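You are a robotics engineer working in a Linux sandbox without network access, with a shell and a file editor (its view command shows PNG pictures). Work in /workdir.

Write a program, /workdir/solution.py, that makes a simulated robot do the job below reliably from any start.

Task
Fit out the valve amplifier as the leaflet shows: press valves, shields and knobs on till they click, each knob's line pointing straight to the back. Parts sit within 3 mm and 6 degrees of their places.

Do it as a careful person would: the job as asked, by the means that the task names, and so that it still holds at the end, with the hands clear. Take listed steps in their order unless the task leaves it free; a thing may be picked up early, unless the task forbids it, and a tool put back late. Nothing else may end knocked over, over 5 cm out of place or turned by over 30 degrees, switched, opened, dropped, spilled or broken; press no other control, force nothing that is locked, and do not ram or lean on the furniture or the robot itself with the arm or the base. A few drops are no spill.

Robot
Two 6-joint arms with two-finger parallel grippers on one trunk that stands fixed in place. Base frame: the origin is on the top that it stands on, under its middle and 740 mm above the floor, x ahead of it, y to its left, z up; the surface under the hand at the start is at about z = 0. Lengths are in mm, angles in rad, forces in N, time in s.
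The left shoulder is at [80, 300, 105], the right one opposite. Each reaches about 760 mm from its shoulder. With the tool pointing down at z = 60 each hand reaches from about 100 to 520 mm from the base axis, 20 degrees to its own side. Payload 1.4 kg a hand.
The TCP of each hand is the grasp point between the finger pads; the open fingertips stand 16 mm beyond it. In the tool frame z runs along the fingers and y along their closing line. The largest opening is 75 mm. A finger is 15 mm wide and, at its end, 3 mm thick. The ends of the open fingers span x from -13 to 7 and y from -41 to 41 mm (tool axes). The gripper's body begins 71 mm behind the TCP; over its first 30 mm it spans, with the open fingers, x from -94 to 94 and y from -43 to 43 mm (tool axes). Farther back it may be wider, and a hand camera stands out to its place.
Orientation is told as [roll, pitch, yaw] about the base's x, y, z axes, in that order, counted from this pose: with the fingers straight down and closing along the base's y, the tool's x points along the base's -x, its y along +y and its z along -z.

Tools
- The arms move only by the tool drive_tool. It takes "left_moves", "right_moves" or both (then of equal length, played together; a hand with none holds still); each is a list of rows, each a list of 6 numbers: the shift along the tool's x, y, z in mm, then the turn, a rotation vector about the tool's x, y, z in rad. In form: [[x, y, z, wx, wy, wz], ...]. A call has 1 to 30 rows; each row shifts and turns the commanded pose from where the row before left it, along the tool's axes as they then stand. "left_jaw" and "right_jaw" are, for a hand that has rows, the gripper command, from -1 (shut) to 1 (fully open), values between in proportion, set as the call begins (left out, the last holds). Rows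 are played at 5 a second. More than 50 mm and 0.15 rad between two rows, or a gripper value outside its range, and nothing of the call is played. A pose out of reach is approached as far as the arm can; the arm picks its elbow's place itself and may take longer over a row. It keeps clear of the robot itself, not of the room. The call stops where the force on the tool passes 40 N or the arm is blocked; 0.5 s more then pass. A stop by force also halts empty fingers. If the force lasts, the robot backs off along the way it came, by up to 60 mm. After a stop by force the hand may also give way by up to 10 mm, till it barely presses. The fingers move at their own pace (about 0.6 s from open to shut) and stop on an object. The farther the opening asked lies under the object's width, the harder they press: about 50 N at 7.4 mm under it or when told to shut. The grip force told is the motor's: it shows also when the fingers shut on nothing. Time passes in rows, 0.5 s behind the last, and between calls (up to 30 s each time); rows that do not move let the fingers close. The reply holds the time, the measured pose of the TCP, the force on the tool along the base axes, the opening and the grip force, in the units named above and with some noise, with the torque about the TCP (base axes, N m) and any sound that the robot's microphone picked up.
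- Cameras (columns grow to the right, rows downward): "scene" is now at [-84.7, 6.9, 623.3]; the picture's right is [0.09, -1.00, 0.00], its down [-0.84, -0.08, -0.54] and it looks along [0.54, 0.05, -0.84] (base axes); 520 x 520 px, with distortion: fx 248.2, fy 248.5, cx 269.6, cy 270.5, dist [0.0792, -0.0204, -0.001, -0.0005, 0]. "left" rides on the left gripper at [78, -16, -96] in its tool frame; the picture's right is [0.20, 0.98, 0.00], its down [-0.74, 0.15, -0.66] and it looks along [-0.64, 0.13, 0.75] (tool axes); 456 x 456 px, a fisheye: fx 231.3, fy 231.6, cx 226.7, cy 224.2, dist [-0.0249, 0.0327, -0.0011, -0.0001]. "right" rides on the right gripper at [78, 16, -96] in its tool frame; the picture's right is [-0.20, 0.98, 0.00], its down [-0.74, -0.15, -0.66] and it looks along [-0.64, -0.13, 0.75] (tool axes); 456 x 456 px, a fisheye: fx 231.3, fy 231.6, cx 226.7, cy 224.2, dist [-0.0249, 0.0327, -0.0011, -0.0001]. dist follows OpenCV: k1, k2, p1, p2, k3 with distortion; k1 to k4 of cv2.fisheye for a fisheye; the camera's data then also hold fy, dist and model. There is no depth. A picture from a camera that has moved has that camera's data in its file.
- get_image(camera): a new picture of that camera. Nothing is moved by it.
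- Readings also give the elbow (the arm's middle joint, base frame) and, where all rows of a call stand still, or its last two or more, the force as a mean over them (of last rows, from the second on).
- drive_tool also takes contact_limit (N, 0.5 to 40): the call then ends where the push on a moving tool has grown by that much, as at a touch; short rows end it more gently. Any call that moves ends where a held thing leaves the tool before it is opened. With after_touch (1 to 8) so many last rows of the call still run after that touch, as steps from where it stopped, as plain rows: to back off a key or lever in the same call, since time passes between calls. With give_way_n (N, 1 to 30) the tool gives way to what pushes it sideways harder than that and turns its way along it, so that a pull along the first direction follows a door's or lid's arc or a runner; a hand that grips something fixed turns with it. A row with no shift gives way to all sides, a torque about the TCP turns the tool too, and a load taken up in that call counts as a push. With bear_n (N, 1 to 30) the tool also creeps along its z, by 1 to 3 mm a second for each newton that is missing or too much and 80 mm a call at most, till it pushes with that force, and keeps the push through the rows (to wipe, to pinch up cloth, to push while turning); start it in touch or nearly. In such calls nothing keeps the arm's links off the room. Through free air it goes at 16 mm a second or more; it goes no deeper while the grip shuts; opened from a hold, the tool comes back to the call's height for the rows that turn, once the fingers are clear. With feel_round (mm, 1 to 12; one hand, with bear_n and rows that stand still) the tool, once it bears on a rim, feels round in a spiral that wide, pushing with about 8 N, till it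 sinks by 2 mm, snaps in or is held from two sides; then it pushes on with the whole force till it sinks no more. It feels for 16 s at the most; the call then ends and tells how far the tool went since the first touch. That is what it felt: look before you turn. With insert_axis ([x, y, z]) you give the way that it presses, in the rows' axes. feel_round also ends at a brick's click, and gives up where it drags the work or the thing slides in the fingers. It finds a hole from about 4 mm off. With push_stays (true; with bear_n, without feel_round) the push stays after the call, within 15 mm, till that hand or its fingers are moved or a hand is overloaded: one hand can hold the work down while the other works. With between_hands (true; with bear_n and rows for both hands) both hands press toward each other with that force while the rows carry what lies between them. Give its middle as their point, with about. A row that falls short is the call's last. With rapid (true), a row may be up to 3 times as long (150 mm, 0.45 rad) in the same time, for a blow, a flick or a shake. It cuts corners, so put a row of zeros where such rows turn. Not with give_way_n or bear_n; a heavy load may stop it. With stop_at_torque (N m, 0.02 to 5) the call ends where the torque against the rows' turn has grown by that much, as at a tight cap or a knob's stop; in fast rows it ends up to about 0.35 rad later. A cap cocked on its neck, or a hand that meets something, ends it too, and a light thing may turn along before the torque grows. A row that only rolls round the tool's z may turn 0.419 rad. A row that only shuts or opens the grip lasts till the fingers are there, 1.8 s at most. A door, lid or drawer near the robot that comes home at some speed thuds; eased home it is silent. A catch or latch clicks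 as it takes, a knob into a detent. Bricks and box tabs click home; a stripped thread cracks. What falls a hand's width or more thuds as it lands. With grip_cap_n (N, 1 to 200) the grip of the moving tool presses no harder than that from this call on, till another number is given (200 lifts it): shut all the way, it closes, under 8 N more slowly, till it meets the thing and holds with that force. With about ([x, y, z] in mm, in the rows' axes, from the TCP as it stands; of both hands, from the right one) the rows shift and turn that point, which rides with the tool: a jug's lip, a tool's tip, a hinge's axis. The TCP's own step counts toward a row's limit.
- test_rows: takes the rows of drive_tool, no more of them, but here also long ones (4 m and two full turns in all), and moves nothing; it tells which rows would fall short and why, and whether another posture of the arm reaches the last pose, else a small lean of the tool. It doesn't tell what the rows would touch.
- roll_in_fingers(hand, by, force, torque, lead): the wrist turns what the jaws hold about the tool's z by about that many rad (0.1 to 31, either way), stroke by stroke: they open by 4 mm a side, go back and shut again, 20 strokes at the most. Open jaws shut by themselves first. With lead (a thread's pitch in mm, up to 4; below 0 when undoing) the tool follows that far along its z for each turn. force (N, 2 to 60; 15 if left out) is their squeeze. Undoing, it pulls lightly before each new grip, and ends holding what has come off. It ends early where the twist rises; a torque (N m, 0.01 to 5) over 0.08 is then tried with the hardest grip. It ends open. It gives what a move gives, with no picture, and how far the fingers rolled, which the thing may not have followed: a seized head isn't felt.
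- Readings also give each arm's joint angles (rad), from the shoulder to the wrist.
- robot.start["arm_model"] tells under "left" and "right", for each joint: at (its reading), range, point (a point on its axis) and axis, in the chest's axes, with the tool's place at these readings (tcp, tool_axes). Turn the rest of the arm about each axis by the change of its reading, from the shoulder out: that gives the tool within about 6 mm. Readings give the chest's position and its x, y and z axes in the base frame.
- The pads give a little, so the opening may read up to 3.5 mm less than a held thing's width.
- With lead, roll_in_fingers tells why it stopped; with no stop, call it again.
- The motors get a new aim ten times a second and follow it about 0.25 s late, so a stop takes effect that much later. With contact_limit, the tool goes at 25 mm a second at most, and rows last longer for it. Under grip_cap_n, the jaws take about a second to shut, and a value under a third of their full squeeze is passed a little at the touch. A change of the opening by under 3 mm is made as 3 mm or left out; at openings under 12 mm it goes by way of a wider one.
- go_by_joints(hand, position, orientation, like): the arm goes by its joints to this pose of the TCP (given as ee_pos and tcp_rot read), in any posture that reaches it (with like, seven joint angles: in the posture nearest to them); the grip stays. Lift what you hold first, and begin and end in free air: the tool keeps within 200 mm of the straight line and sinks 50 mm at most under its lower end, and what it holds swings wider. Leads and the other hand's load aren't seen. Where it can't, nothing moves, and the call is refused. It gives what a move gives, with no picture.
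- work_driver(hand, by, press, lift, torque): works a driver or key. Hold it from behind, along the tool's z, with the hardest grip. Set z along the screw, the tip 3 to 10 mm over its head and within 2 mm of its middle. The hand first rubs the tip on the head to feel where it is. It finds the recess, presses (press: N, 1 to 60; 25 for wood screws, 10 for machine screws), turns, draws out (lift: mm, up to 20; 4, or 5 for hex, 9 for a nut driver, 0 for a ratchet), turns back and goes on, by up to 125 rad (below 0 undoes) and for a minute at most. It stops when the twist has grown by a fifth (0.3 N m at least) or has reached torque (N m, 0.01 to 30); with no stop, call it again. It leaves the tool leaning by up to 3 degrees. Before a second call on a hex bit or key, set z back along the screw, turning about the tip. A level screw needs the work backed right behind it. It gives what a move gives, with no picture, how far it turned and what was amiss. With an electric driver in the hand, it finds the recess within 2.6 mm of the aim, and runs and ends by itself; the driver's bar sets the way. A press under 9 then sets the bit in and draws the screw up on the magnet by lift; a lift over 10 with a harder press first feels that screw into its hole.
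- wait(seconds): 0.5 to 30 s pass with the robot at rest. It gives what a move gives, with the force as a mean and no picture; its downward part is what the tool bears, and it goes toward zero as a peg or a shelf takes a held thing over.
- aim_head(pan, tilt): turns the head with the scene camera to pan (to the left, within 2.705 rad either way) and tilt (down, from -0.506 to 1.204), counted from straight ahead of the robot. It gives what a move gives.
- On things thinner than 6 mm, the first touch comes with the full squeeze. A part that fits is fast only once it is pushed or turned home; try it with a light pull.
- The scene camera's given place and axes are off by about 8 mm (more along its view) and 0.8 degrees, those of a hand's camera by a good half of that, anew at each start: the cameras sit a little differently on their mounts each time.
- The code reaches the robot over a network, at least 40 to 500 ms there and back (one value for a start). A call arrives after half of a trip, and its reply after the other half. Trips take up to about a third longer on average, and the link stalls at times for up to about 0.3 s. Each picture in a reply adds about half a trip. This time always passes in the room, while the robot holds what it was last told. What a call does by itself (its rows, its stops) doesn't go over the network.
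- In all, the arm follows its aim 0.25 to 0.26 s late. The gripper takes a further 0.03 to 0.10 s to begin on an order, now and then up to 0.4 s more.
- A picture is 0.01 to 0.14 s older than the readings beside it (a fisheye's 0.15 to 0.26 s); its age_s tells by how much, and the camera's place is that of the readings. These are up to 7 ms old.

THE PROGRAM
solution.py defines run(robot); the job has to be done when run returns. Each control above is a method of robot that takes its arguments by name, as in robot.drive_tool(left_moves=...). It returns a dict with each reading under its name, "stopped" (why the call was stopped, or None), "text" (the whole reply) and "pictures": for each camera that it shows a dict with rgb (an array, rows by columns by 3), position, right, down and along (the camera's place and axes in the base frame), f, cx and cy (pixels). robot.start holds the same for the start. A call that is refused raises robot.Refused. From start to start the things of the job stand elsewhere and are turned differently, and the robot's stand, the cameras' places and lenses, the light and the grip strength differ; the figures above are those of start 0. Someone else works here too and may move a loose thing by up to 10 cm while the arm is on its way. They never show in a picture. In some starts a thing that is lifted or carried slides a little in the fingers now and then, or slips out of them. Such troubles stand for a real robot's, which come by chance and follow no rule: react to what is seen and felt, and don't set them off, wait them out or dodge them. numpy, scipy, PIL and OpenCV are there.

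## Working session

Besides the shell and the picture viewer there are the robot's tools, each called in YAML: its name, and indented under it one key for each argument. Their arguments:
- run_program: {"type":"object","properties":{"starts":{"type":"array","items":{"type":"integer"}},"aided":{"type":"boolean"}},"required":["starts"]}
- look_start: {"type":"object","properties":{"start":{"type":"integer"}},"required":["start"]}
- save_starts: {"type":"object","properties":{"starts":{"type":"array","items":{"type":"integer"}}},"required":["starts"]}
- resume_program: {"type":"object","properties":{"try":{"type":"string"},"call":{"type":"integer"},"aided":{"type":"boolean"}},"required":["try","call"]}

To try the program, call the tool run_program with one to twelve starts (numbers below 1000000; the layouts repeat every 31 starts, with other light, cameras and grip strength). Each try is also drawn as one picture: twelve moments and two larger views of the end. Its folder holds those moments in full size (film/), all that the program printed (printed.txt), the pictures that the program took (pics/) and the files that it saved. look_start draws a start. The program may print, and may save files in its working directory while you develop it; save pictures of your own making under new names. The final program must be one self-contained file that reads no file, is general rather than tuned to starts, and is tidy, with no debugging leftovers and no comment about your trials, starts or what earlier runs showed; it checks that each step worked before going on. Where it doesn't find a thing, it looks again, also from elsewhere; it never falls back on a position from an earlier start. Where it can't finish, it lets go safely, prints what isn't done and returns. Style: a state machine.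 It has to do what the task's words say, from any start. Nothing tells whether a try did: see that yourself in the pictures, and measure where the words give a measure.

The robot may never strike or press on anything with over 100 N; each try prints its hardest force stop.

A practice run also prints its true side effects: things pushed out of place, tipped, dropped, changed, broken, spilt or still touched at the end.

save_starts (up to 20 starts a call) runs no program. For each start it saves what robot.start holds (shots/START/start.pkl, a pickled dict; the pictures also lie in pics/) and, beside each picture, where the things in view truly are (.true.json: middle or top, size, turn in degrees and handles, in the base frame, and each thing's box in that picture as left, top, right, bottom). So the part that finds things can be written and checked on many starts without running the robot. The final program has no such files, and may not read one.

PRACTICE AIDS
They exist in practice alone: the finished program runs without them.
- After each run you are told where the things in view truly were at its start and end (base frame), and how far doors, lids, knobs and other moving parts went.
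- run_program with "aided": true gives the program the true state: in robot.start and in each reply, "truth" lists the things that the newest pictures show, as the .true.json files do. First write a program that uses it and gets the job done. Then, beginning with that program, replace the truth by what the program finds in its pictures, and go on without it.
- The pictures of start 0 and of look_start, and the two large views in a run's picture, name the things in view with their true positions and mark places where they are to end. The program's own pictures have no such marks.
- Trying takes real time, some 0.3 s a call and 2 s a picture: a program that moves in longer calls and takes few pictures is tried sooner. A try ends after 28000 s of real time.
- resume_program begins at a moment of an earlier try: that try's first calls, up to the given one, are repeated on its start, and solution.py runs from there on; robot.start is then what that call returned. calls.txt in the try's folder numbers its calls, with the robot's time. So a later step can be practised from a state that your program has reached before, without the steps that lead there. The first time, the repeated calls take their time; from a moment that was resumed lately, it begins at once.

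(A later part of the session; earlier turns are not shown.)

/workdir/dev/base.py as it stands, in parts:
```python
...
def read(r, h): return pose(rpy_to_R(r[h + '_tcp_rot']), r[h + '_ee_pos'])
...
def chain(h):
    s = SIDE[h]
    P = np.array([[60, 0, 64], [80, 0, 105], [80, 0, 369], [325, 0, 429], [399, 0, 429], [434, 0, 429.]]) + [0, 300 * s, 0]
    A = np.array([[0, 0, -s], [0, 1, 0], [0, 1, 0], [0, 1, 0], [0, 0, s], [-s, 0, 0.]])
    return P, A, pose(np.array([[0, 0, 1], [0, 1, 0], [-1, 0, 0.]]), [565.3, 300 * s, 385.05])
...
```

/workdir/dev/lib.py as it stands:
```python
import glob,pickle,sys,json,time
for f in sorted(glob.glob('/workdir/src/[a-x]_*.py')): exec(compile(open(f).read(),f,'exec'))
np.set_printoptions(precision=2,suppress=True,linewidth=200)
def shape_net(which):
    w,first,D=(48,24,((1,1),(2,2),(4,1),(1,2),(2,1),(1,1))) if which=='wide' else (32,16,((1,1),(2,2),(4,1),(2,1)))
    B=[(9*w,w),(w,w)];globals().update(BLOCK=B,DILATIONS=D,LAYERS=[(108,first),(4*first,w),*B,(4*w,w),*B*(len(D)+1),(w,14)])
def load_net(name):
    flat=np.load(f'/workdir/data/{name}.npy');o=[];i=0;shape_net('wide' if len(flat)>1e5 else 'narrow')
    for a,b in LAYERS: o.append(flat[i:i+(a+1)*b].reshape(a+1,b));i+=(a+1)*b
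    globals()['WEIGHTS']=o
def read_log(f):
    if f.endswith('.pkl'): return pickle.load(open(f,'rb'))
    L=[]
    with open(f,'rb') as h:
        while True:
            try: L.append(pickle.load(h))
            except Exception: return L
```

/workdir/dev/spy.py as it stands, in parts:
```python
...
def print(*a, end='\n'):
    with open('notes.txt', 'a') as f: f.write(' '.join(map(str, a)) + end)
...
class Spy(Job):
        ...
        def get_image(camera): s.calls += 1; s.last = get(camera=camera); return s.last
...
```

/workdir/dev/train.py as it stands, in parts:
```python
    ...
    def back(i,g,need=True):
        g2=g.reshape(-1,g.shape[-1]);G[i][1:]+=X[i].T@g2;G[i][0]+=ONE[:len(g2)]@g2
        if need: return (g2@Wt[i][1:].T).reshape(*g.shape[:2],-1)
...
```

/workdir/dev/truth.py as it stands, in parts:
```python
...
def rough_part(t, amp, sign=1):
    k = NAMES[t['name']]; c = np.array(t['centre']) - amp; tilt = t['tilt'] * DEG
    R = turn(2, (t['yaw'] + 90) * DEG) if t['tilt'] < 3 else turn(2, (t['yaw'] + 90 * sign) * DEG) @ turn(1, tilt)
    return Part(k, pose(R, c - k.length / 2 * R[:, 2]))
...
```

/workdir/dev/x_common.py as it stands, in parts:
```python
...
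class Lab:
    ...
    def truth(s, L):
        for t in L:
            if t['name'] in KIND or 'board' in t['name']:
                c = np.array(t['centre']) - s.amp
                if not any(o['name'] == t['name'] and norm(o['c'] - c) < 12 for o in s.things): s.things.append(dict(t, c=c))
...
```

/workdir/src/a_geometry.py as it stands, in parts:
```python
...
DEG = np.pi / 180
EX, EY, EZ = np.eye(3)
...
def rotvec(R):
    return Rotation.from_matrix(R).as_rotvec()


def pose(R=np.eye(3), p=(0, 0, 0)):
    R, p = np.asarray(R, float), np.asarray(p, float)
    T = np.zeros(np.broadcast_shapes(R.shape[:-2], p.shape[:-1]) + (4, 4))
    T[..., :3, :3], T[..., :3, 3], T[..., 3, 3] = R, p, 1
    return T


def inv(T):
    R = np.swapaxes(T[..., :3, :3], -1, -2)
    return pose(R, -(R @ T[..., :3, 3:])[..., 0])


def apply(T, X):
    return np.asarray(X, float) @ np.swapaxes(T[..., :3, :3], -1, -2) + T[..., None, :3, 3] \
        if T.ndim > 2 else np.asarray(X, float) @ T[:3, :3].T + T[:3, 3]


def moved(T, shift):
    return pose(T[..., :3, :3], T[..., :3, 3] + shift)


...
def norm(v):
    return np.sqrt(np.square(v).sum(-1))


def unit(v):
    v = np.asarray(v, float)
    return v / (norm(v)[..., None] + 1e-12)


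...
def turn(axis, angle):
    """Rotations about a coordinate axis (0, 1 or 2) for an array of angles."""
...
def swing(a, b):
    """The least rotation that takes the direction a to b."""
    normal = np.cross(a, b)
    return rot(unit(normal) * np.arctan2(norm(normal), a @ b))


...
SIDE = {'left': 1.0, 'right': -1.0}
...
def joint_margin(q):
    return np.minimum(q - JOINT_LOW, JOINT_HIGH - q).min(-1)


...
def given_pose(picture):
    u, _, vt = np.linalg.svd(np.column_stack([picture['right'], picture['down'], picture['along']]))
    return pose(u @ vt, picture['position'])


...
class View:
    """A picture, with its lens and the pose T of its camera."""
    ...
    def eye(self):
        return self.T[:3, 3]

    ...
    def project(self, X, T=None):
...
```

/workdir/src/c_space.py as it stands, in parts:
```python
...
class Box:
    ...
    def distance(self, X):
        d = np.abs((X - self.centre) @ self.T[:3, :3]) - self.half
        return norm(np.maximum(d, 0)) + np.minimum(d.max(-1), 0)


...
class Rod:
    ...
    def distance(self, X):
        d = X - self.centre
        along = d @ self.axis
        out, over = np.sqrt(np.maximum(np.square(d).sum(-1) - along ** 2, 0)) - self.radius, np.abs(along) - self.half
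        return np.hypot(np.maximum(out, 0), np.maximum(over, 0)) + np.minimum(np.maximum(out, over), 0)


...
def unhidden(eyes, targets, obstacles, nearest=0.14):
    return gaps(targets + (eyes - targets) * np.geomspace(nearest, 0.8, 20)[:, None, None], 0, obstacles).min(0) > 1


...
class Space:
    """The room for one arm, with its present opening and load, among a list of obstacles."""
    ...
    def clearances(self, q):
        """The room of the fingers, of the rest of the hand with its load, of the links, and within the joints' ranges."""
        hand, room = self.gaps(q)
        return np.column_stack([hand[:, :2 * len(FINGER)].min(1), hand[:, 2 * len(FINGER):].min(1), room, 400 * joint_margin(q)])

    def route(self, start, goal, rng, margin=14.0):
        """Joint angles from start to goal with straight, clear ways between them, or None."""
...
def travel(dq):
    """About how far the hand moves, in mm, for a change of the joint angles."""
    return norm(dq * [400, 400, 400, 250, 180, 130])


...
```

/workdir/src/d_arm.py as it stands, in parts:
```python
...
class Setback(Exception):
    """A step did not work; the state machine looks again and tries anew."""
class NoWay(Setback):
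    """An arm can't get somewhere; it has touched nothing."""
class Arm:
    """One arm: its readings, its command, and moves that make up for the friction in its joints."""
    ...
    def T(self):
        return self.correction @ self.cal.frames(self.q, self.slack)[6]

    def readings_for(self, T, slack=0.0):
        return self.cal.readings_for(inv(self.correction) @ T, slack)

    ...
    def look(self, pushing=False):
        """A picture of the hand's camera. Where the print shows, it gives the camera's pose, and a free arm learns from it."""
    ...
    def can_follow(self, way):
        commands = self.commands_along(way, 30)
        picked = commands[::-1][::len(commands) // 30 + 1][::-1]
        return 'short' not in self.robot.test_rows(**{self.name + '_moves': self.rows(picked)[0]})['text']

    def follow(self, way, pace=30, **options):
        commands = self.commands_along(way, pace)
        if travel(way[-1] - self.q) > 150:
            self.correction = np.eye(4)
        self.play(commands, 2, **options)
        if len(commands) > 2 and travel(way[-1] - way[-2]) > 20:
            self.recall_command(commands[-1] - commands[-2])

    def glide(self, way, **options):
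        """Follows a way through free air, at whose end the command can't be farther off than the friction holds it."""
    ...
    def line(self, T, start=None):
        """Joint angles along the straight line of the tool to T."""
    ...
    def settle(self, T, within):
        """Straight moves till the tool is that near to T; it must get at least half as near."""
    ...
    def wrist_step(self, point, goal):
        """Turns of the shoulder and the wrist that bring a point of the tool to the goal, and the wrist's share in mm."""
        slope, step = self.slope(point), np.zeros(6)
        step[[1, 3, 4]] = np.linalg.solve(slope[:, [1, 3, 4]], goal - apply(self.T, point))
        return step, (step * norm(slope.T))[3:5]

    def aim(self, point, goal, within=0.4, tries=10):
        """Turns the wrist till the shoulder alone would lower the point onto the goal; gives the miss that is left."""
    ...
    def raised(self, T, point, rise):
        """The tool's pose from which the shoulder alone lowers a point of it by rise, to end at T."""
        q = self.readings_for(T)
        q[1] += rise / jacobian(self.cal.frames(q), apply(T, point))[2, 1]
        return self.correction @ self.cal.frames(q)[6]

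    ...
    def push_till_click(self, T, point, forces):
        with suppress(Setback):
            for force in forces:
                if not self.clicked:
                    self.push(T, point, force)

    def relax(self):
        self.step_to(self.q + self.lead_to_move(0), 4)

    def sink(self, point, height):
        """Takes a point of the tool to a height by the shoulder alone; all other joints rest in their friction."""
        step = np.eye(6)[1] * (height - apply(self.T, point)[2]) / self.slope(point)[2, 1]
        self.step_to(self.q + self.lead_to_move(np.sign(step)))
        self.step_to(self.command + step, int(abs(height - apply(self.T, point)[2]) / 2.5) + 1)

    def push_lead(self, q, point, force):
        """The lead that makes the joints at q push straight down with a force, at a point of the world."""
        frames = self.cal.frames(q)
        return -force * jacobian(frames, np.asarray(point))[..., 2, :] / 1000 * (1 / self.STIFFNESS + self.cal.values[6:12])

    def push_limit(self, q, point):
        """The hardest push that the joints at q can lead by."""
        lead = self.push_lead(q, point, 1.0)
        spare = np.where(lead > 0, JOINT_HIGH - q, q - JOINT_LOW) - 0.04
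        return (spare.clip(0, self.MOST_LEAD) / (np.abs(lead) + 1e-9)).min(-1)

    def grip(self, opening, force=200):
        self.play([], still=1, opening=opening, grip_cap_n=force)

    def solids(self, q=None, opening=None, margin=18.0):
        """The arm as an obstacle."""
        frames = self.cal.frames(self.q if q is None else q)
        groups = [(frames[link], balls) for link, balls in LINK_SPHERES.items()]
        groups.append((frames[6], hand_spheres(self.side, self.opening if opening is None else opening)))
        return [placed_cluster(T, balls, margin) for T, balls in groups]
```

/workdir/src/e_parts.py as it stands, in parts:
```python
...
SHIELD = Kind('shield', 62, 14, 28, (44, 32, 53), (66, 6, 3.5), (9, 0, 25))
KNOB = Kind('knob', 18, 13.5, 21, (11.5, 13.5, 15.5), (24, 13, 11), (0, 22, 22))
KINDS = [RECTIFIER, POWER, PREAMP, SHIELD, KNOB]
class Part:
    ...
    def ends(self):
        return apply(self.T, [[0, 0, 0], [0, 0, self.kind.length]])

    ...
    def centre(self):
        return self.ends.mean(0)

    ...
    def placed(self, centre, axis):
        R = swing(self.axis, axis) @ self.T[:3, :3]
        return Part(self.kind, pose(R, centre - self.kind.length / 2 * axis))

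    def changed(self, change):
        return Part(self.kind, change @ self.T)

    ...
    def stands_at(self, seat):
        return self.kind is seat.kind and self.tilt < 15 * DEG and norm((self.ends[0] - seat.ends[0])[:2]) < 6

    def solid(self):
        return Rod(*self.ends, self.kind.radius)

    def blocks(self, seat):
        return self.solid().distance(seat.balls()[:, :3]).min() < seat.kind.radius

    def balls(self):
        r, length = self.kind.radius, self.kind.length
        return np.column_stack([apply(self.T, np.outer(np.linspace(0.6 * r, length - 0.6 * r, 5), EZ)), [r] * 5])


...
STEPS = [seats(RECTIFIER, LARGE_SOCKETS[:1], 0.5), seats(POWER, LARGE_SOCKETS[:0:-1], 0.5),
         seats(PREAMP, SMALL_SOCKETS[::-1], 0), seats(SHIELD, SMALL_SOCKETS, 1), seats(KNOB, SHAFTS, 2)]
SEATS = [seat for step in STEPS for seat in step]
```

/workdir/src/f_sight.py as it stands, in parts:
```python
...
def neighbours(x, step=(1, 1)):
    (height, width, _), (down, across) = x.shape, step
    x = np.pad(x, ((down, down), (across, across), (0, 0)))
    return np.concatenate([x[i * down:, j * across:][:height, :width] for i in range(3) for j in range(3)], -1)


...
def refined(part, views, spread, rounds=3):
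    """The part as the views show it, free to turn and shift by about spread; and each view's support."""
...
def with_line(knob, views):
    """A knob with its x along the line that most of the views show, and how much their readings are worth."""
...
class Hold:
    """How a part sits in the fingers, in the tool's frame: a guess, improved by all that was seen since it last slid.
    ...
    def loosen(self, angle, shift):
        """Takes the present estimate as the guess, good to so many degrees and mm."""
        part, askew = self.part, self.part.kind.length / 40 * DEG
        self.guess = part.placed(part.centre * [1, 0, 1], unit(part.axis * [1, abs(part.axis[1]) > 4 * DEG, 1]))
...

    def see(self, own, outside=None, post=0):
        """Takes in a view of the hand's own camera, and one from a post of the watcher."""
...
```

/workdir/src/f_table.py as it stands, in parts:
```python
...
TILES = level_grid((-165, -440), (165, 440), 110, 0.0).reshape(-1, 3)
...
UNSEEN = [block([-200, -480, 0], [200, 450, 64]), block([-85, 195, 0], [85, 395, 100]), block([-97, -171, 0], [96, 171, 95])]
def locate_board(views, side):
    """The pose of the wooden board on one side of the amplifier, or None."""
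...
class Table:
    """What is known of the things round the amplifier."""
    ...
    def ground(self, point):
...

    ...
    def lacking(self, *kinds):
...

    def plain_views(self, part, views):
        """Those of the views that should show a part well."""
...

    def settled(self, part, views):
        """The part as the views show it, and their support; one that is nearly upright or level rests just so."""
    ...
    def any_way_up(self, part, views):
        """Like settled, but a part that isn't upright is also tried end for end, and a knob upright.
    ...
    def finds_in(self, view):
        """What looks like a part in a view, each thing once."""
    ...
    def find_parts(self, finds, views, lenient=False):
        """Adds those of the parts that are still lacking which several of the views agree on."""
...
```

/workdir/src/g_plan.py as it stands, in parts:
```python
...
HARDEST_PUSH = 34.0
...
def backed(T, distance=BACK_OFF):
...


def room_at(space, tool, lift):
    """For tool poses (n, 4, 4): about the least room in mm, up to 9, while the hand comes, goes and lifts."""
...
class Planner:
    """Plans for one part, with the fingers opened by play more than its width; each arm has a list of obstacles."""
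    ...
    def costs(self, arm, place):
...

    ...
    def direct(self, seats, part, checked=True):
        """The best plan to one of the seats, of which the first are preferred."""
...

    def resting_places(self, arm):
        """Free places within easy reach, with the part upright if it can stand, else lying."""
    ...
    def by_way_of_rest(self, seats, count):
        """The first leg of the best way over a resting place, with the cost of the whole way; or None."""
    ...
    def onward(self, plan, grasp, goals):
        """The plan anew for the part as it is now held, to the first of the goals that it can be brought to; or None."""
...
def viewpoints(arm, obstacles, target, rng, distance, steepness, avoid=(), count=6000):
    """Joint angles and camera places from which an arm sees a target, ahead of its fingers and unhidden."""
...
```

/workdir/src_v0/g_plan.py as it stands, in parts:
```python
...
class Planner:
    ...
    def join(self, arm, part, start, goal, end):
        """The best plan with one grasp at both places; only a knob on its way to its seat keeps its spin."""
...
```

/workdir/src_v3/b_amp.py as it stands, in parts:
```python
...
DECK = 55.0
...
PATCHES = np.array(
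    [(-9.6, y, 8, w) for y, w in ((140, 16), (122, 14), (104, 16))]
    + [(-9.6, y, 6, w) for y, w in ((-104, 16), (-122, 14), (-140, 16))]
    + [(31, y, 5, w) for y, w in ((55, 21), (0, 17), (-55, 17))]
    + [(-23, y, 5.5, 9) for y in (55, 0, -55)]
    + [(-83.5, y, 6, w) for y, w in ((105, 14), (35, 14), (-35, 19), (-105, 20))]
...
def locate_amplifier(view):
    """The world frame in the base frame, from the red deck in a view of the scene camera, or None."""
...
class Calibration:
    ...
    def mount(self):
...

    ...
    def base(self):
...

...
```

```bash
cd /workdir && cat > src/h_job.py <<'E'


# ---------------------------------------------------------------- the job

SEARCH = [np.zeros(3)] * 3 + [turn(2, k * 2.4) @ EX * (1.2 + 0.1 * k) for k in range(9)]
GRIP = 50
MOST_ROUNDS, MOST_SETBACKS = 70, 80


class Job:
    """The state machine: each state is a method that does one step, checks it, and gives the next state."""

    def __init__(self, robot):
        self.robot, self.rng, self.arms, self.table = robot, np.random.default_rng(0), [], None
        self.seats, self.part, self.plan, self.hold, self.watcher = [], None, None, None, None
        self.reaching, self.reviewed, self.last_seen, self.posts, self.refitted = False, False, {}, [], []
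        self.rounds = self.searches = self.mishaps = self.misses = 0

    def run(self):
        state, setbacks = self.start, 0
        while state and setbacks < MOST_SETBACKS:
            try:
                state = state()
            except (Setback, self.robot.Refused) as setback:
                print(f'Setback in {state.__name__}: {setback}')
                state, setbacks = self.recover, setbacks + 1
        self.finish()

    # -------- moving

    @property
    def held(self):
        """The part in the fingers, in the tool's frame."""
        return self.hold and self.hold.aimed

    def other(self, arm):
        return self.arms[arm is self.arms[0]]

    def obstacles(self, arm, but=None):
        return self.table.solids(but) + self.other(arm).solids()

    def space(self, arm, avoid=(), opening=None):
        load = self.held.balls() if self.hold and arm is self.plan.arm else None
        return Space(arm, [*self.obstacles(arm), *avoid], opening, load)

    def go(self, arm, q, avoid=(), **options):
        space = self.space(arm, avoid, options.get('opening'))
        for _ in range(3):
            way = space.route(arm.q, q, self.rng)
            if way is not None and arm.can_follow(way):
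                return arm.glide(way, **options)
        raise NoWay(f'there is no clear way for the {arm.name} arm')

    def make_room(self, arm):
        """A short move to where an arm has more room."""
        steps, space = self.rng.normal(size=(300, 6)), self.space(arm)
        steps *= self.rng.uniform(25, 70, (300, 1)) / travel(steps)[:, None]
        room = np.array([space.clearances(arm.q + fraction * steps).clip(max=25) for fraction in (0, 0.15, 0.4, 0.7, 1)])
        worth = np.where((room > room[0].clip(max=10) - 1).all((0, 2)), room[-1].sum(1) - steps[:, 1:3].sum(1), -np.inf)
        if worth.max() > -np.inf:
            with suppress(NoWay):
                arm.follow([arm.q, arm.q + steps[worth.argmax()]], pace=12)

    def park(self, *arms, avoid=()):
        for arm in arms:
            if travel(arm.q - arm.rest) > 25:
                try:
                    self.go(arm, arm.rest, avoid)
                except NoWay:
                    self.make_room(self.other(arm))
                    self.make_room(arm)
                    self.go(arm, arm.rest)
            if arm.opening < 70:
                arm.grip(75)

    def let_go(self):
        """Opens the fingers and draws them back, as far as that way is clear."""
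        arm, self.hold = self.plan.arm, None
        arm.grip(self.plan.opening)
        way = arm.line(backed(arm.T))
        room = self.space(arm).clearances(np.array(way))[:, 1:]
        self.reaching, clear = False, np.cumprod((room > room[0].clip(max=0) - 3).all(1)).sum()
        if clear > 1:
            arm.follow(way[:clear], pace=12)

    def lay_down(self):
        """Lowers the held part till it touches something, and lets go."""
        arm, part = self.plan.arm, self.held.changed(self.plan.arm.T)
        self.last_seen[part.kind] = part.centre
        with suppress(Setback):
            arm.follow(arm.line(moved(arm.T, (self.table.ground(part.centre) - part.ends[:, 2].min()) * EZ)), contact_limit=12)
        self.let_go()

    # -------- looking

    def views_of(self, target, count, but=None, distance=(130, 200), steepness=0.4, avoid=(), earlier=()):
        """Pictures of a target, from directions that differ as much as they can from each other and from earlier ones."""
        views = []
        for arm in sorted(self.arms, key=lambda arm: norm(arm.cal.base[:3, 3] - target)):
            if len(views) < count:
                self.park(self.other(arm), avoid=avoid)
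                q, eyes = viewpoints(arm, self.obstacles(arm, but), target, self.rng, distance, steepness, avoid)
                towards, left = unit(eyes - target), np.ones(len(q), bool)
                while len(views) < count and left.any() and (~left).sum() < count + 4:
                    variety = np.min([left * 0.9] + [norm(towards - unit(v.eye - target)) for v in (*earlier, *views)], 0)
                    best = np.where(left, variety + 0.3 * towards[:, 2] - travel(q - arm.q) / 2500, -np.inf).argmax()
                    left[best] = False
                    with suppress(NoWay):
                        self.go(arm, q[best], avoid)
                        views.append(arm.look())
        return views

    def scan(self, tiles, focus):
        """Gives views till each tile has been seen from two sides, first those near the focus."""
        targets = np.array([tile + (self.table.ground(tile) + 25) * EZ for tile in tiles])
        seen, last, views = np.zeros(len(tiles)), np.zeros((len(tiles), 3)), []
        while seen.min() < 2:
            k = np.where(seen < 2, norm(targets - focus), np.inf).argmin()
            target = (targets[k] + targets[(seen < 2) & (norm(targets - targets[k]) < 170)].mean(0)) / 2
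            seen[k] += 0.5
            for view in self.views_of(target, 1, None, (170, 240), 0.65, UNSEEN, views):
                towards = unit(view.eye - targets)
                shown = (norm(targets - view.eye) < 285) & (towards[:, 2] > 0.55) & (norm(towards - last) > 0.35) & \
                    view.inside(view.project(targets), 45) & unhidden(view.eye, targets, self.table.solids() + [view.hand])
                seen[shown], last[shown] = np.floor(seen[shown]) + 1, towards[shown]
                views.append(view)
                yield view

    def post_watcher(self):
        """Takes the free arm to where its camera sees the held part over its seat, unlike all cameras before."""
        plan, arm, watcher, kind = self.plan, self.plan.arm, self.other(self.plan.arm), self.held.kind
        foot, low = plan.seat.ends[0] + (kind.entry + 7) * EZ, moved(self.goal_tool(), (kind.entry + 7) * EZ)
        home = arm.readings_for(self.goal_tool())
        leading = home + arm.push_lead(home, foot, min(arm.push_limit(home, foot), HARDEST_PUSH))
        taken = [solid for q in (arm.q, home, leading, arm.readings_for(backed(low))) for solid in arm.solids(q, plan.opening, 21)]
        q, eyes = viewpoints(watcher, self.table.solids(), foot, self.rng, (140, 280), 0.25, taken, 16000)
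        if len(q):
            around = [solid for solid in self.table.solids() if solid.distance(foot) > 2] + arm.solids(arm.readings_for(low), margin=0)
            shown = sum(share * unhidden(eyes, foot + height * kind.length * EZ, around, 0.06)
                        for height, share in ((0.05, 3), (0.3, 2), (0.6, 1), (0.9, 1)))
            lettering = sum(unhidden(eyes, np.array([x, y, DECK + 3]), around) for x, y, _, _ in PATCHES[::2])
            towards, own = unit(eyes - foot), unit(apply(low, arm.cal.mount[:3, 3]) - foot)
            novelty = np.min([norm(np.cross(towards, other)) for other in (own, *self.posts)], 0)
            worth = (shown + 0.5) * lettering.clip(max=9) * novelty * np.sqrt(norm(towards[:, :2]) * towards[:, 2].clip(max=0.55)) \
                / (norm(eyes - foot) + 30)
            for k in np.argsort(-worth)[:4]:
                with suppress(NoWay):
                    self.go(watcher, q[k])
                    self.watcher, self.posts = watcher, self.posts + [towards[k]]
                    return

    def check_place(self):
        """The part is where the hand is going; small differences are taken over."""
        part, view = self.plan.part, self.plan.arm.look()
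        seen, support = refined(part, [view], (0.7, 0.7, 0.01 if part.tilt < 5 * DEG else 5, 6, 6, 1))
        if support.sum() > 0.15 and norm(seen.ends - part.ends).max() < 11:
            part.T = seen.T
        elif part.tries % 3:
            raise Setback(f'the {part.kind.name} is not where it was')

    def look_after(self, part, views):
        """Takes over small moves of a part that the views happen to show; tells whether it is still there."""
        seen, support = self.table.settled(part, self.table.plain_views(part, views))
        if np.sort(support)[:-1].sum() > 0.6:
            part.T = seen.T
        return not len(support) or support.max() > 0.1

    def lose(self, part):
        print(f'A {part.kind.name} is not where it was.')
        (self.table.fitted if part in SEATS else self.table.loose).remove(part)
        self.last_seen[part.kind], self.searches = part.centre, 0

    def verify(self, seat, views):
        """Takes a part off the list of the fitted ones if the views show that it isn't home."""
        part, support = refined(seat, views, (4, 4, 0.01, 1.5, 1.5, 5))
        if support.sum() > 0.9 and part.ends[0, 2] > seat.ends[0, 2] + 4:
            print(f'A {seat.kind.name} is not home.')
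            self.table.fitted.remove(seat)
            self.table.loose.append(part)
        elif len(self.table.plain_views(seat, views)) > 1 and support.max() < 0.1:
            self.lose(seat)
        elif seat.kind is KNOB and self.refitted.count(seat) < 2:
            knob, worth = with_line(part, views)
            if worth > 0.5 and knob.T[0, 0] < np.cos(4.5 * DEG):
                print("A knob's line does not point to the back.")
                self.table.fitted.remove(seat)
                self.table.loose.append(knob)
                self.refitted.append(seat)

    # -------- the held part

    def holds(self):
        kind = self.plan.part.kind
        return kind.width - 6 < self.plan.arm.opening < 2 * kind.radius + 2

    def measure_held(self, watched=False, pushing=False):
        """Looks at how the part sits in the fingers; gives the part in the world."""
        own, outside = self.plan.arm.look(pushing), self.watcher.look() if watched and self.watcher else None
        if not self.holds():
            raise Setback(f'the {self.held.kind.name} has slipped from the fingers')
        if pushing:
            self.hold.loosen(3, 1.2)
        self.hold.see(own, outside, len(self.posts))
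        return self.held.changed(own.tool)

    def goal_tool(self):
        """The pose of the tool, near the planned one, that brings the part as it is now held to the goal."""
        goal, R = self.plan.goal, self.plan.goal_tool[:3, :3]
        if self.plan.seat and self.held.kind is KNOB:
            return goal.T @ inv(self.held.T)
        R = swing(R @ self.held.axis, goal.axis) @ R
        return pose(R, goal.ends[0] - R @ self.held.ends[0])

    def over_valve(self):
        """Whether the hand holds a shield that is well down over the valve of its seat."""
        if self.held.kind is not SHIELD or not self.plan.seat:
            return False
        offset = apply(self.plan.arm.T, self.held.ends[0]) - self.plan.seat.ends[0]
        return norm(offset[:2]) < 8 and offset[2] < 42

    def twist_to(self, T):
        """How far the tool has to turn to take the pose T; it must be able to."""
        arm = self.plan.arm
        twist = norm(rotvec(T[:3, :3] @ arm.T[:3, :3].T))
        if twist > (10 if self.over_valve() else 25) * DEG or joint_margin(arm.readings_for(self.goal_tool())) < 0.03:
            raise Setback(f'the {self.held.kind.name} has turned in the fingers')
        return twist

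    # -------- states

    def start(self):
        picture = self.robot.start['pictures']['scene']
        for pan, tilt in ((0, 1.0), (0.3, 0.9), (-0.3, 0.9), (0, 0.7)):
            world = locate_amplifier(View(picture, given_pose(picture)))
            if world is not None:
                self.table, self.arms = Table(world), [Arm(self.robot, name, world) for name in SIDE]
                return self.calibrate
            self.robot.aim_head(pan=pan, tilt=tilt)
            picture = self.robot.get_image(camera='scene')['pictures']['scene']
        return None

    def calibrate(self):
        """Each arm looks at the print on the deck from a dozen postures that differ as much as they can."""
        for arm in self.arms:
            self.park(*self.arms, avoid=UNSEEN)
            q, _ = viewpoints(arm, self.obstacles(arm), np.array([-25, 0, DECK + 20]), self.rng, (180, 250), 0.55, UNSEEN)
            visited = [arm.q]
            while len(arm.cal.samples) < 12 and len(visited) < min(25, len(q)):
                visited.append(q[(norm(q[:, None] - visited).min(1) * (len(visited) > 1) - 0.15 * norm(q - arm.q)).argmax()])
                with suppress(NoWay):
                    self.go(arm, visited[-1], UNSEEN)
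                    arm.look()
            if len(arm.cal.samples) < 12:
                raise Setback(f'the {arm.name} camera does not find the print')
        return self.survey

    def survey(self):
        """Looks at the table on both sides of the amplifier, for the boards and the parts."""
        table = self.table
        views = [view for side in (-1, 1) for view in self.scan(TILES[side * TILES[:, 1] > 200], [165, 440 * side, 0])]
        table.boards = {side: T for side in (-1, 1) if (T := locate_board(views, side)) is not None}
        if len(table.boards) < 2:
            raise Setback('the boards are not both in sight')
        table.find_parts([find for view in views for find in table.finds_in(view)], views)
        return self.choose

    def search(self):
        """Looks for parts that are lacking, from where one was last seen outwards."""
        table, views, finds = self.table, [], []
        self.searches += 1
        kind = next(kind for kind in KINDS if table.lacking(kind))
        for view in self.scan(TILES, self.last_seen.get(kind, [0, -295 if kind in (SHIELD, KNOB) else 295, 0])):
            views.append(view)
            finds += table.finds_in(view)
            table.find_parts(finds, views, len(views) > 12)
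            if not table.lacking(kind):
                self.searches = 0
                break
        return self.choose

    def choose(self):
        """Takes up the first of the leaflet's steps that isn't done, with a part that is in its way or easy to take."""
        table, self.plan, self.watcher, self.posts = self.table, None, None, []
        self.seats = next(filter(None, ([seat for seat in step if seat not in table.fitted] for step in STEPS)), [])
        self.rounds += 1
        if any(arm.popped for arm in self.arms) or not self.seats and not self.reviewed:
            return self.review
        if not self.seats or self.rounds > MOST_ROUNDS:
            return None
        parts = [part for part in table.loose if part.kind is self.seats[0].kind]
        if table.lacking(*KINDS) and self.searches < (1 if parts else 4):
            return self.search
        if not parts:
            return None
        self.part = min(parts, key=lambda part: part.tries - 3 * any(map(part.blocks, self.seats)) + 0.5 * part.tilt)
        self.part.tries += 1
        return self.inspect

    def inspect(self):
        """A close look at the chosen part from several sides, till it is clear how it lies; and at its neighbours."""
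        part, table, views = self.part, self.table, []
        for count in (2 if part.tilt < 5 * DEG else 3, 2, 2):
            views += self.views_of(part.centre, count, part, steepness=0.75 if part.kind is KNOB else 0.4, earlier=views)
            seen, support, lead = table.any_way_up(part, views)
            seen, worth = with_line(seen, views) if part.kind is KNOB else (seen, 1)
            if lead > (1.0 if seen.tilt < 1 * DEG else 1.6) and (worth > 0.5 or seen.tilt > 45 * DEG) or \
                    support.sum() < 0.15 and len(table.plain_views(part, views)) > 1:
                break
        if np.sort(support)[:-1].sum() < 0.35:
            table.mistaken.append(part)
            self.lose(part)
            return self.choose
        part.T = (seen if part.kind is KNOB else Part(part.kind, np.eye(4)).placed(seen.centre, seen.axis)).T
        gone = [other for other in table.loose if 0 < norm(other.centre - part.centre) < 140 and not self.look_after(other, views)]
        for other in gone * (part.tries < 3):
            self.lose(other)
        return self.choose if gone and part.tries < 3 else self.make_plan

    def make_plan(self):
        part, table = self.part, self.table
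        seats = [seat for seat in self.seats if part.stands_at(seat)] or \
            [seat for seat in self.seats if not any(other.blocks(seat) for other in table.loose if other is not part)] or self.seats
        obstacles = {arm: table.solids(part) + self.other(arm).solids(self.other(arm).rest, 75) for arm in self.arms}
        for play, count in ((13, 40), (7, 120)):
            planner = Planner(table, obstacles, part, play, self.rng)
            plan = planner.direct(seats, part)
            if plan.cost > (99 if part.stands_at(seats[0]) else 16 + 8 * part.tries):
                plan = min(plan, planner.by_way_of_rest(seats, count) or plan, key=lambda plan: plan.cost)
            if plan.cost < np.inf:
                self.plan = plan
                return self.pick
        raise Setback(f'no grasp reaches the {part.kind.name}')

    def pick(self):
        plan, arm, part = self.plan, self.plan.arm, self.plan.part
        self.park(self.other(arm))
        self.go(arm, arm.readings_for(backed(part.T @ plan.grasp)), opening=plan.opening)
        self.check_place()
        arm.settle(backed(part.T @ plan.grasp), 4)
        self.reaching = True
        arm.follow(arm.line(part.T @ plan.grasp), pace=12)
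        self.check_place()
        arm.settle(part.T @ plan.grasp, 2.5)
        arm.aim(np.zeros(3), (part.T @ plan.grasp)[:3, 3], within=1.0, tries=3)
        arm.grip(0, GRIP)
        if not self.holds():
            raise Setback(f'the fingers closed to {arm.opening:.0f} mm on the {part.kind.name}')
        self.hold, self.misses, self.mishaps = Hold(part.changed(inv(arm.T))), 0, 0
        self.table.loose.remove(part)
        if plan.seat and part.stands_at(plan.seat) and part.kind is not KNOB and part.tries < 4:
            self.post_watcher()
            self.measure_held(True)
            return self.align if part.kind is SHIELD else self.press
        return self.lift

    def lift(self):
        arm, part = self.plan.arm, self.measure_held()
        self.park(self.other(arm))
        self.watcher, self.posts = None, []
        clear = [seat.ends[0, 2] + part.kind.lift + 6 for seat in SEATS if part.stands_at(seat)]
        arm.follow(arm.line(moved(arm.T, (max(clear[0] - part.ends[0, 2], 2) if clear else 26) * EZ)), pace=8)
        self.measure_held()
        return self.carry

    def carry(self):
        plan, arm = self.plan, self.plan.arm
        planner = Planner(self.table, {arm: self.obstacles(arm)}, plan.part, plan.opening - self.held.kind.width, self.rng)
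        goals = chain([plan.goal] * (self.mishaps < 3), islice(planner.resting_places(arm), 200), [plan.part])
        self.plan = plan = planner.onward(plan, inv(self.held.T), goals) or plan
        self.go(arm, arm.readings_for(moved(self.goal_tool(), (plan.part.kind.lift + 12 if plan.seat else 24) * EZ)))
        if not plan.seat:
            return self.put_down
        self.misses = 0
        self.post_watcher()
        return self.line_up

    def line_up(self):
        """Brings the part straight above its seat; a shield must be well centred before it goes down over its valve."""
        arm, seat, kind = self.plan.arm, self.plan.seat, self.held.kind
        for attempt in range(6):
            self.measure_held(True)
            above = moved(self.goal_tool(), kind.lift * EZ)
            twist, offset = self.twist_to(above), apply(arm.T, self.held.ends[0]) - seat.ends[0] - kind.lift * EZ
            if twist < 2.5 * DEG and norm(offset[:2]) < 2 + 0.2 * attempt:
                return self.align
            arm.follow(arm.line(above), pace=6)
            if kind is not SHIELD:
                return self.align
            arm.aim(self.held.ends[0], seat.ends[0] + kind.lift * EZ, within=0.8, tries=3)
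        raise Setback(f'the {kind.name} does not come to rest above its seat')

    def align(self):
        """Brings the foot to where the shoulder alone lowers it into the mouth of the seat."""
        arm, kind = self.plan.arm, self.held.kind
        shift = kind.entry * EZ + SEARCH[self.misses]
        mouth = self.plan.seat.ends[0] + shift
        for attempt in range(8):
            foot = self.held.ends[0]
            hover = arm.raised(moved(self.goal_tool(), shift), foot, 7)
            if self.twist_to(hover) > (1.5 + 0.25 * attempt) * DEG or not 3 < (apply(arm.T, foot) - mouth)[2] < 12:
                arm.follow(arm.line(hover), pace=6)
            elif attempt and norm(arm.wrist_step(foot, mouth)[1]) < 0.45 + 0.07 * attempt:
                return self.press
            arm.aim(foot, mouth)
            self.measure_held(True)
        if norm(arm.wrist_step(self.held.ends[0], mouth)[1]) > 3:
            raise Setback(f'the {kind.name} does not come to the mouth of its seat')
        return self.press

    def press(self):
        """Tries lightly whether the part has found its way in, then pushes harder and harder till it clicks."""
        arm, seat, kind, foot = self.plan.arm, self.plan.seat, self.held.kind, self.held.ends[0]
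        level, goal, arm.clicked = seat.ends[0, 2], self.goal_tool(), False
        limit = min(arm.push_limit(arm.readings_for(goal), seat.ends[0]), HARDEST_PUSH, kind.snap + 8)
        trial = min(kind.trial, limit)
        arm.sink(foot, min(level + kind.entry - (6 if kind is KNOB else 3), apply(arm.T, foot)[2] - 1))
        arm.push_till_click(goal, foot, (trial / 2, trial) if trial else ())
        if not arm.clicked:
            inside = self.measure_held(True, True).ends[0, 2] < level + kind.sunk
            if not inside and not self.misses % 2:
                return self.retry
            if inside and kind is KNOB:
                goal = self.goal_tool()
                arm.follow(arm.line(moved(goal, 2 * EZ)), pace=5)
        arm.push_till_click(goal, foot, np.linspace(trial, limit, int((limit - trial) / 4) + 2)[1:])
        if arm.clicked:
            return self.release
        if kind.least - 1 < limit < kind.snap > kind.least and \
                (kind is SHIELD or self.measure_held(True, True).ends[0, 2] < level + kind.sunk - 2):
            return self.leave
        return self.retry

    def retry(self):
        """Lifts the part for a try a little to the side; one that stays down at its seat is fast already."""
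        arm, seat, kind = self.plan.arm, self.plan.seat, self.held.kind
        self.misses += 1
        arm.relax()
        arm.sink(self.held.ends[0], seat.ends[0, 2] + kind.entry + 7)
        if self.misses % 4 == 2:
            self.post_watcher()
        if self.measure_held(True, True).ends[0, 2] < seat.ends[0, 2] + 2:
            return self.release
        if self.misses == len(SEARCH):
            raise Setback(f'the {kind.name} does not find its way in')
        return self.align

    def release(self):
        arm, seat = self.plan.arm, self.plan.seat
        self.table.fitted.append(seat)
        self.hold, self.reviewed = None, False
        arm.relax()
        self.let_go()
        self.verify(seat, [arm.look()] + ([self.watcher.look()] if self.watcher else []))
        return self.choose

    def leave(self):
        """This grasp can't press the part home; it stays standing in its seat, to be taken again from above."""
        self.table.loose.append(Part(self.held.kind, moved(self.plan.seat.T, 5 * EZ), self.plan.part.tries // 2))
        self.hold = None
        self.plan.arm.relax()
        self.let_go()
        return self.choose

    def put_down(self):
        arm = self.plan.arm
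        self.measure_held()
        self.twist_to(self.goal_tool())
        arm.settle(moved(self.goal_tool(), 20 * EZ), 6)
        arm.follow(arm.line(moved(self.goal_tool(), -1.5 * EZ)), pace=6)
        self.table.loose.append(Part(self.held.kind, arm.T @ self.held.T, self.plan.part.tries))
        self.let_go()
        return self.choose

    def review(self):
        """Looks at all that is fitted and not hidden under a shield."""
        views = [view for y in (70, -70) for view in self.views_of(np.array([-40, y, DECK + 20]), 2, None, (150, 210), 0.75)]
        self.reviewed = True
        for arm in self.arms:
            arm.popped = False
        for seat in list(self.table.fitted):
            if not any(other.kind is SHIELD and other is not seat and other.blocks(seat) for other in self.table.fitted + self.table.loose):
                self.verify(seat, views)
        return self.choose

    def recover(self):
        """After a setback the hand comes clear, with the part if it still holds it."""
        if not self.table:
            return None
        if self.hold:
            self.mishaps += 1
            with suppress(Setback):
                self.plan.arm.relax()
            if self.holds() and self.mishaps < 6:
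                self.hold.loosen(5, 2)
                return self.leave if self.over_valve() else self.lift
            self.last_seen[self.held.kind], self.searches = apply(self.plan.arm.T, self.held.centre), 0
            if self.holds():
                self.lay_down()
        if self.reaching:
            self.reaching = False
            self.let_go()
        if any(len(arm.cal.samples) < 12 for arm in self.arms):
            return self.calibrate
        return self.choose if len(self.table.boards) == 2 else self.survey

    def finish(self):
        with suppress(Setback, self.robot.Refused):
            if self.hold:
                self.lay_down()
        for arm in self.arms * 2:
            with suppress(Setback, self.robot.Refused):
                self.park(arm)
        undone = [seat.kind.name for seat in SEATS if not self.table or seat not in self.table.fitted]
        print('Not fitted: ' + ', '.join(undone) if undone else 'All valves, shields and knobs are fitted.')


def run(robot):
    Job(robot).run()
E
cat > dev/t_plan.py <<'E'
import os;os.environ['OPENBLAS_NUM_THREADS']='1'
exec(open('dev/lib.py').read()); exec(open('dev/truth.py').read())
class R:
    def __init__(s,st): s.start=st
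st=pickle.load(open(f'shots/0/start.pkl','rb'));LAY=pickle.load(open('data/layouts.tab','rb'))
def setup(i):
    amp,parts=LAY[i%31];j=Job(R(st));j.table=Table(pose(p=amp));j.arms=[Arm(j.robot,h,pose(p=amp)) for h in SIDE];j.rng=np.random.default_rng(i)
    for a in j.arms: a.q=a.rest
    j.table.boards={s:pose(p=[0,295*s,0]) for s in(-1,1)};j.searches=9;j.reviewed=True
    j.table.loose=[rough_part(dict(name=n,centre=c,tilt=t,yaw=y),0,1 if i//31%2 else -1) for n,c,t,y in parts]
    return j
phi=lambda g:int(round(np.arctan2(-g[2,0],-g[2,2])/DEG))
if __name__=='__main__':
  for i in map(int,sys.argv[1:]):
    j=setup(i);out=f'{i}:';T0=time.time()
    for k in KINDS:
        for s in [s for s in SEATS if s.kind is k][:j.table.lacking(k)]: j.table.fitted.append(s)
    for n in range(30):
        t0=time.time()
        if j.choose()!=j.inspect: break
        try: j.make_plan()
        except Setback: out+=f' [{j.part.kind.name[:3]} {j.part.centre.round()} NONE]';continue
        p=j.plan;k=p.part.kind;j.table.loose.remove(p.part);lim=p.seat and p.arm.push_limit(p.arm.readings_for(p.goal_tool),p.seat.ends[0]);weak=p.seat and lim<k.snap-3
        if p.cost>14 or weak or not p.seat or p.part.tilt>.1: out+=f" {k.name[:3]}{'L'*int(p.part.tilt>.1)}({p.arm.name[0]}{p.cost:.0f}@{phi(p.grasp)}"+(f' weak{lim:.0f}' if weak else '' if p.seat else f' rest{p.goal.tilt/DEG:.0f}')+(' narrow' if p.opening<k.width+10 else '')+')'
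        if weak: j.table.loose.append(Part(k,moved(p.seat.T,5*EZ),p.part.tries//2))
        elif p.seat: j.table.fitted.append(p.seat)
        else:
            q=Part(k,p.goal.T) if k is not KNOB or p.goal.tilt>1 else p.goal.placed(p.goal.centre*[1,1,0]+(9+j.table.ground(p.goal.centre))*EZ,EZ)
            j.table.loose.append(Part(k,q.T if k is KNOB else Part(k,np.eye(4)).placed(q.centre,q.axis).T,p.part.tries))
    print(out,len(j.table.fitted),f'legs {n} {time.time()-T0:.0f}s',flush=True)
E
timeout 550 python3 dev/t_plan.py 0 1 2 3 4 5 6 7 8 9 10
```

```text
0: [shi [  73. -208.   23.] NONE] shiL(r23@68 weak18) shiL(r22@60 weak18) [shi [  73. -208.   23.] NONE] [shi [  73. -208.   23.] NONE] [shi [  73. -208.   23.] NONE] [shi [  73. -208.   23.] NONE] [shi [  73. -208.   23.] NONE] [shi [  73. -208.   23.] NONE] [shi [  73. -208.   23.] NONE] [shi [  73. -208.   23.] NONE] [shi [  73. -208.   23.] NONE] [shi [  73. -208.   23.] NONE] [shi [  73. -208.   23.] NONE] [shi [  73. -208.   23.] NONE] [shi [  73. -208.   23.] NONE] [shi [  73. -208.   23.] NONE] [shi [  73. -208.   23.] NONE] [shi [  73. -208.   23.] NONE] [shi [  73. -208.   23.] NONE] [shi [  73. -208.   23.] NONE] [shi [  73. -208.   23.] NONE] 8 legs 29 80s
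1: preL(l15@60) preL(l20@90 rest90) preL(l20@52) [shi [  23. -218.   23.] NONE] shiL(r30@68 weak17 narrow) [shi [  23. -218.   23.] NONE] [shi [  23. -218.   23.] NONE] [shi [  23. -218.   23.] NONE] [shi [  23. -218.   23.] NONE] [shi [  23. -218.   23.] NONE] [shi [  23. -218.   23.] NONE] [shi [  23. -218.   23.] NONE] [shi [  23. -218.   23.] NONE] [shi [  23. -218.   23.] NONE] [shi [  23. -218.   23.] NONE] [shi [  23. -218.   23.] NONE] [shi [  23. -218.   23.] NONE] [shi [  23. -218.   23.] NONE] [shi [  23. -218.   23.] NONE] [shi [  23. -218.   23.] NONE] [shi [  23. -218.   23.] NONE] [shi [  23. -218.   23.] NONE] [shi [  23. -218.   23.] NONE] [shi [  23. -218.   23.] NONE] 8 legs 29 105s
2: [pre [-62. 357.  19.] NONE] [pre [-62. 357.  19.] NONE] [pre [-62. 357.  19.] NONE] [pre [-62. 357.  19.] NONE] [pre [-62. 357.  19.] NONE] [pre [-62. 357.  19.] NONE] [pre [-62. 357.  19.] NONE] [pre [-62. 357.  19.] NONE] [pre [-62. 357.  19.] NONE] [pre [-62. 357.  19.] NONE] [pre [-62. 357.  19.] NONE] [pre [-62. 357.  19.] NONE] [pre [-62. 357.  19.] NONE] [pre [-62. 357.  19.] NONE] [pre [-62. 357.  19.] NONE] [pre [-62. 357.  19.] NONE] [pre [-62. 357.  19.] NONE] [pre [-62. 357.  19.] NONE] [pre [-62. 357.  19.] NONE] [pre [-62. 357.  19.] NONE] [pre [-62. 357.  19.] NONE] [pre [-62. 357.  19.] NONE] [pre [-62. 357.  19.] NONE] [pre [-62. 357.  19.] NONE] [pre [-62. 357.  19.] NONE] 5 legs 29 118s
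3: preL(l20@-90 rest90) preL(l15@60) [shi [  73. -289.   23.] NONE] shiL(r27@-60 rest0 narrow) shiL(r20@68 rest0) shiL(l32@60 weak18) 13 legs 18 26s
4: preL(l14@60) [shi [  27. -223.   23.] NONE] shiL(r22@-45 weak15) [shi [  27. -223.   23.] NONE] [shi [  27. -223.   23.] NONE] [shi [  27. -223.   23.] NONE] [shi [  27. -223.   23.] NONE] [shi [  27. -223.   23.] NONE] [shi [  27. -223.   23.] NONE] [shi [  27. -223.   23.] NONE] [shi [  27. -223.   23.] NONE] [shi [  27. -223.   23.] NONE] [shi [  27. -223.   23.] NONE] [shi [  27. -223.   23.] NONE] [shi [  27. -223.   23.] NONE] [shi [  27. -223.   23.] NONE] [shi [  27. -223.   23.] NONE] [shi [  27. -223.   23.] NONE] [shi [  27. -223.   23.] NONE] [shi [  27. -223.   23.] NONE] [shi [  27. -223.   23.] NONE] [shi [  27. -223.   23.] NONE] [shi [  27. -223.   23.] NONE] 8 legs 29 99s
5: preL(l20@90 rest90) preL(l15@60) shiL(r15@45) shiL(r21@-45 weak15) shiL(r21@52 weak15) 13 legs 15 8s
6: preL(l16@60) [shi [  54. -361.   23.] NONE] shiL(r19@-60 rest0) shiL(r23@68 weak16) [shi [  54. -361.   23.] NONE] [shi [  54. -361.   23.] NONE] [shi [  54. -361.   23.] NONE] [shi [  54. -361.   23.] NONE] [shi [  54. -361.   23.] NONE] [shi [  54. -361.   23.] NONE] [shi [  54. -361.   23.] NONE] [shi [  54. -361.   23.] NONE] [shi [  54. -361.   23.] NONE] [shi [  54. -361.   23.] NONE] [shi [  54. -361.   23.] NONE] [shi [  54. -361.   23.] NONE] [shi [  54. -361.   23.] NONE] [shi [  54. -361.   23.] NONE] [shi [  54. -361.   23.] NONE] [shi [  54. -361.   23.] NONE] [shi [  54. -361.   23.] NONE] [shi [  54. -361.   23.] NONE] [shi [  54. -361.   23.] NONE] 8 legs 29 97s
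7: preL(l20@-120 rest90) preL(l14@52) shiL(r23@68 weak16) shiL(r22@-52 weak14) shiL(r22@68 weak12) 13 legs 17 11s
```

```bash
cd /workdir && cat > /tmp/dbg.py <<'E'
__name__='x';exec(open('dev/t_plan.py').read())
for lay,c in((0,(73,-208)),(2,(-62,357)),(4,(27,-223)),(6,(54,-361))):
    j=setup(lay);part=min(j.table.loose,key=lambda p:norm(p.centre[:2]-c));print(lay,part.ends.round().tolist(),[(p.kind.name,p.ends[:,:2].round().tolist()) for p in j.table.loose if 0<norm(p.centre-part.centre)<75])
    arm=j.arms[c[1]<0];obs=j.table.solids(part);pl=Planner(j.table,{arm:obs},part,7,j.rng);C=pl.costs(arm,part);ok=C.values<np.inf;T=part.T@pl.grasps[ok];sp=pl.spaces[arm]
    r=room_at(sp,T,24);print(ok.sum(),(r>0).sum(),r.max())
    cl=sp.clearances(arm.readings_for(T));k=np.argsort(-cl.min(1))[:3];print(cl[k],(T[k][:,:3,2]))
    if lay==0:
        import itertools
        print([p.centre.round() for p in itertools.islice(pl.resting_places(arm),8)])
E
python3 /tmp/dbg.py; python3 - <<'E'
import pickle,numpy as np
for i in (0,4):
    amp,boards,parts=pickle.load(open(f'/workdir/data/found_start{i}.pkl','rb'))
    print([(k,T[:3,3].round().tolist(),T[:3,2].round(2).tolist()) for k,T in parts if k==3])
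E
```

```text
0 [[54.0, -233.0, 23.0], [92.0, -183.0, 23.0]] []
1522 146 9.0
[[  8.63  18.46  30.   256.18]
 [  8.35  10.37  30.   226.13]
 [  7.79  16.22  30.   286.62]] [[ 0.15  0.65 -0.75]
 [ 0.23  0.71 -0.66]
 [ 0.06  0.58 -0.81]]
[array([ 149., -307.,   31.]), array([ 151., -332.,   31.]), array([ 139., -152.,   31.]), array([ 117., -363.,   31.]), array([ 174., -365.,   31.]), array([ 171., -219.,   31.]), array([ 158., -239.,   31.]), array([ 148., -230.,   14.])]
2 [[-82.0, 378.0, 20.0], [-42.0, 336.0, 18.0]] []
2228 0 -3.949686411149994
[[-6.51 -4.28 13.59 35.82]
 [-6.73  1.22 10.72 51.56]
 [-6.79  3.76 -1.33 67.14]] [[-0.63 -0.6  -0.5 ]
 [-0.53 -0.68 -0.5 ]
 [-0.43 -0.76 -0.49]]
4 [[32.0, -254.0, 23.0], [22.0, -192.0, 23.0]] [('knob', [[-30.0, -226.0], [-30.0, -226.0]]), ('knob', [[24.0, -271.0], [24.0, -271.0]])]
1917 135 9.0
[[  8.37  14.11  30.   231.64]
 [  8.37  14.11  30.   234.19]
 [  8.37  14.11  30.   236.09]] [[-0.02  0.13 -0.99]
 [-0.02  0.13 -0.99]
 [-0.02  0.13 -0.99]]
6 [[27.0, -346.0, 22.0], [81.0, -376.0, 24.0]] []
1501 298 9.0
[[  9.28  30.    30.   209.31]
 [  9.12  30.    30.   214.6 ]
 [  8.91  30.    30.   220.97]] [[ 0.02 -0.01 -1.  ]
 [ 0.02 -0.01 -1.  ]
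 [ 0.02 -0.01 -1.  ]]
[(3, [38.0, -421.0, 23.0], [0.05, 1.0, 0.0]), (3, [17.0, -286.0, 23.0], [0.73, -0.68, -0.0]), (3, [55.0, -234.0, 23.0], [0.6, 0.8, 0.0])]
[(3, [44.0, -359.0, 9.0], [-0.0, 0.0, 1.0]), (3, [160.0, -332.0, 14.0], [-0.17, 0.99, -0.0]), (3, [-6.0, -227.0, 23.0], [0.99, 0.14, -0.0])]
```

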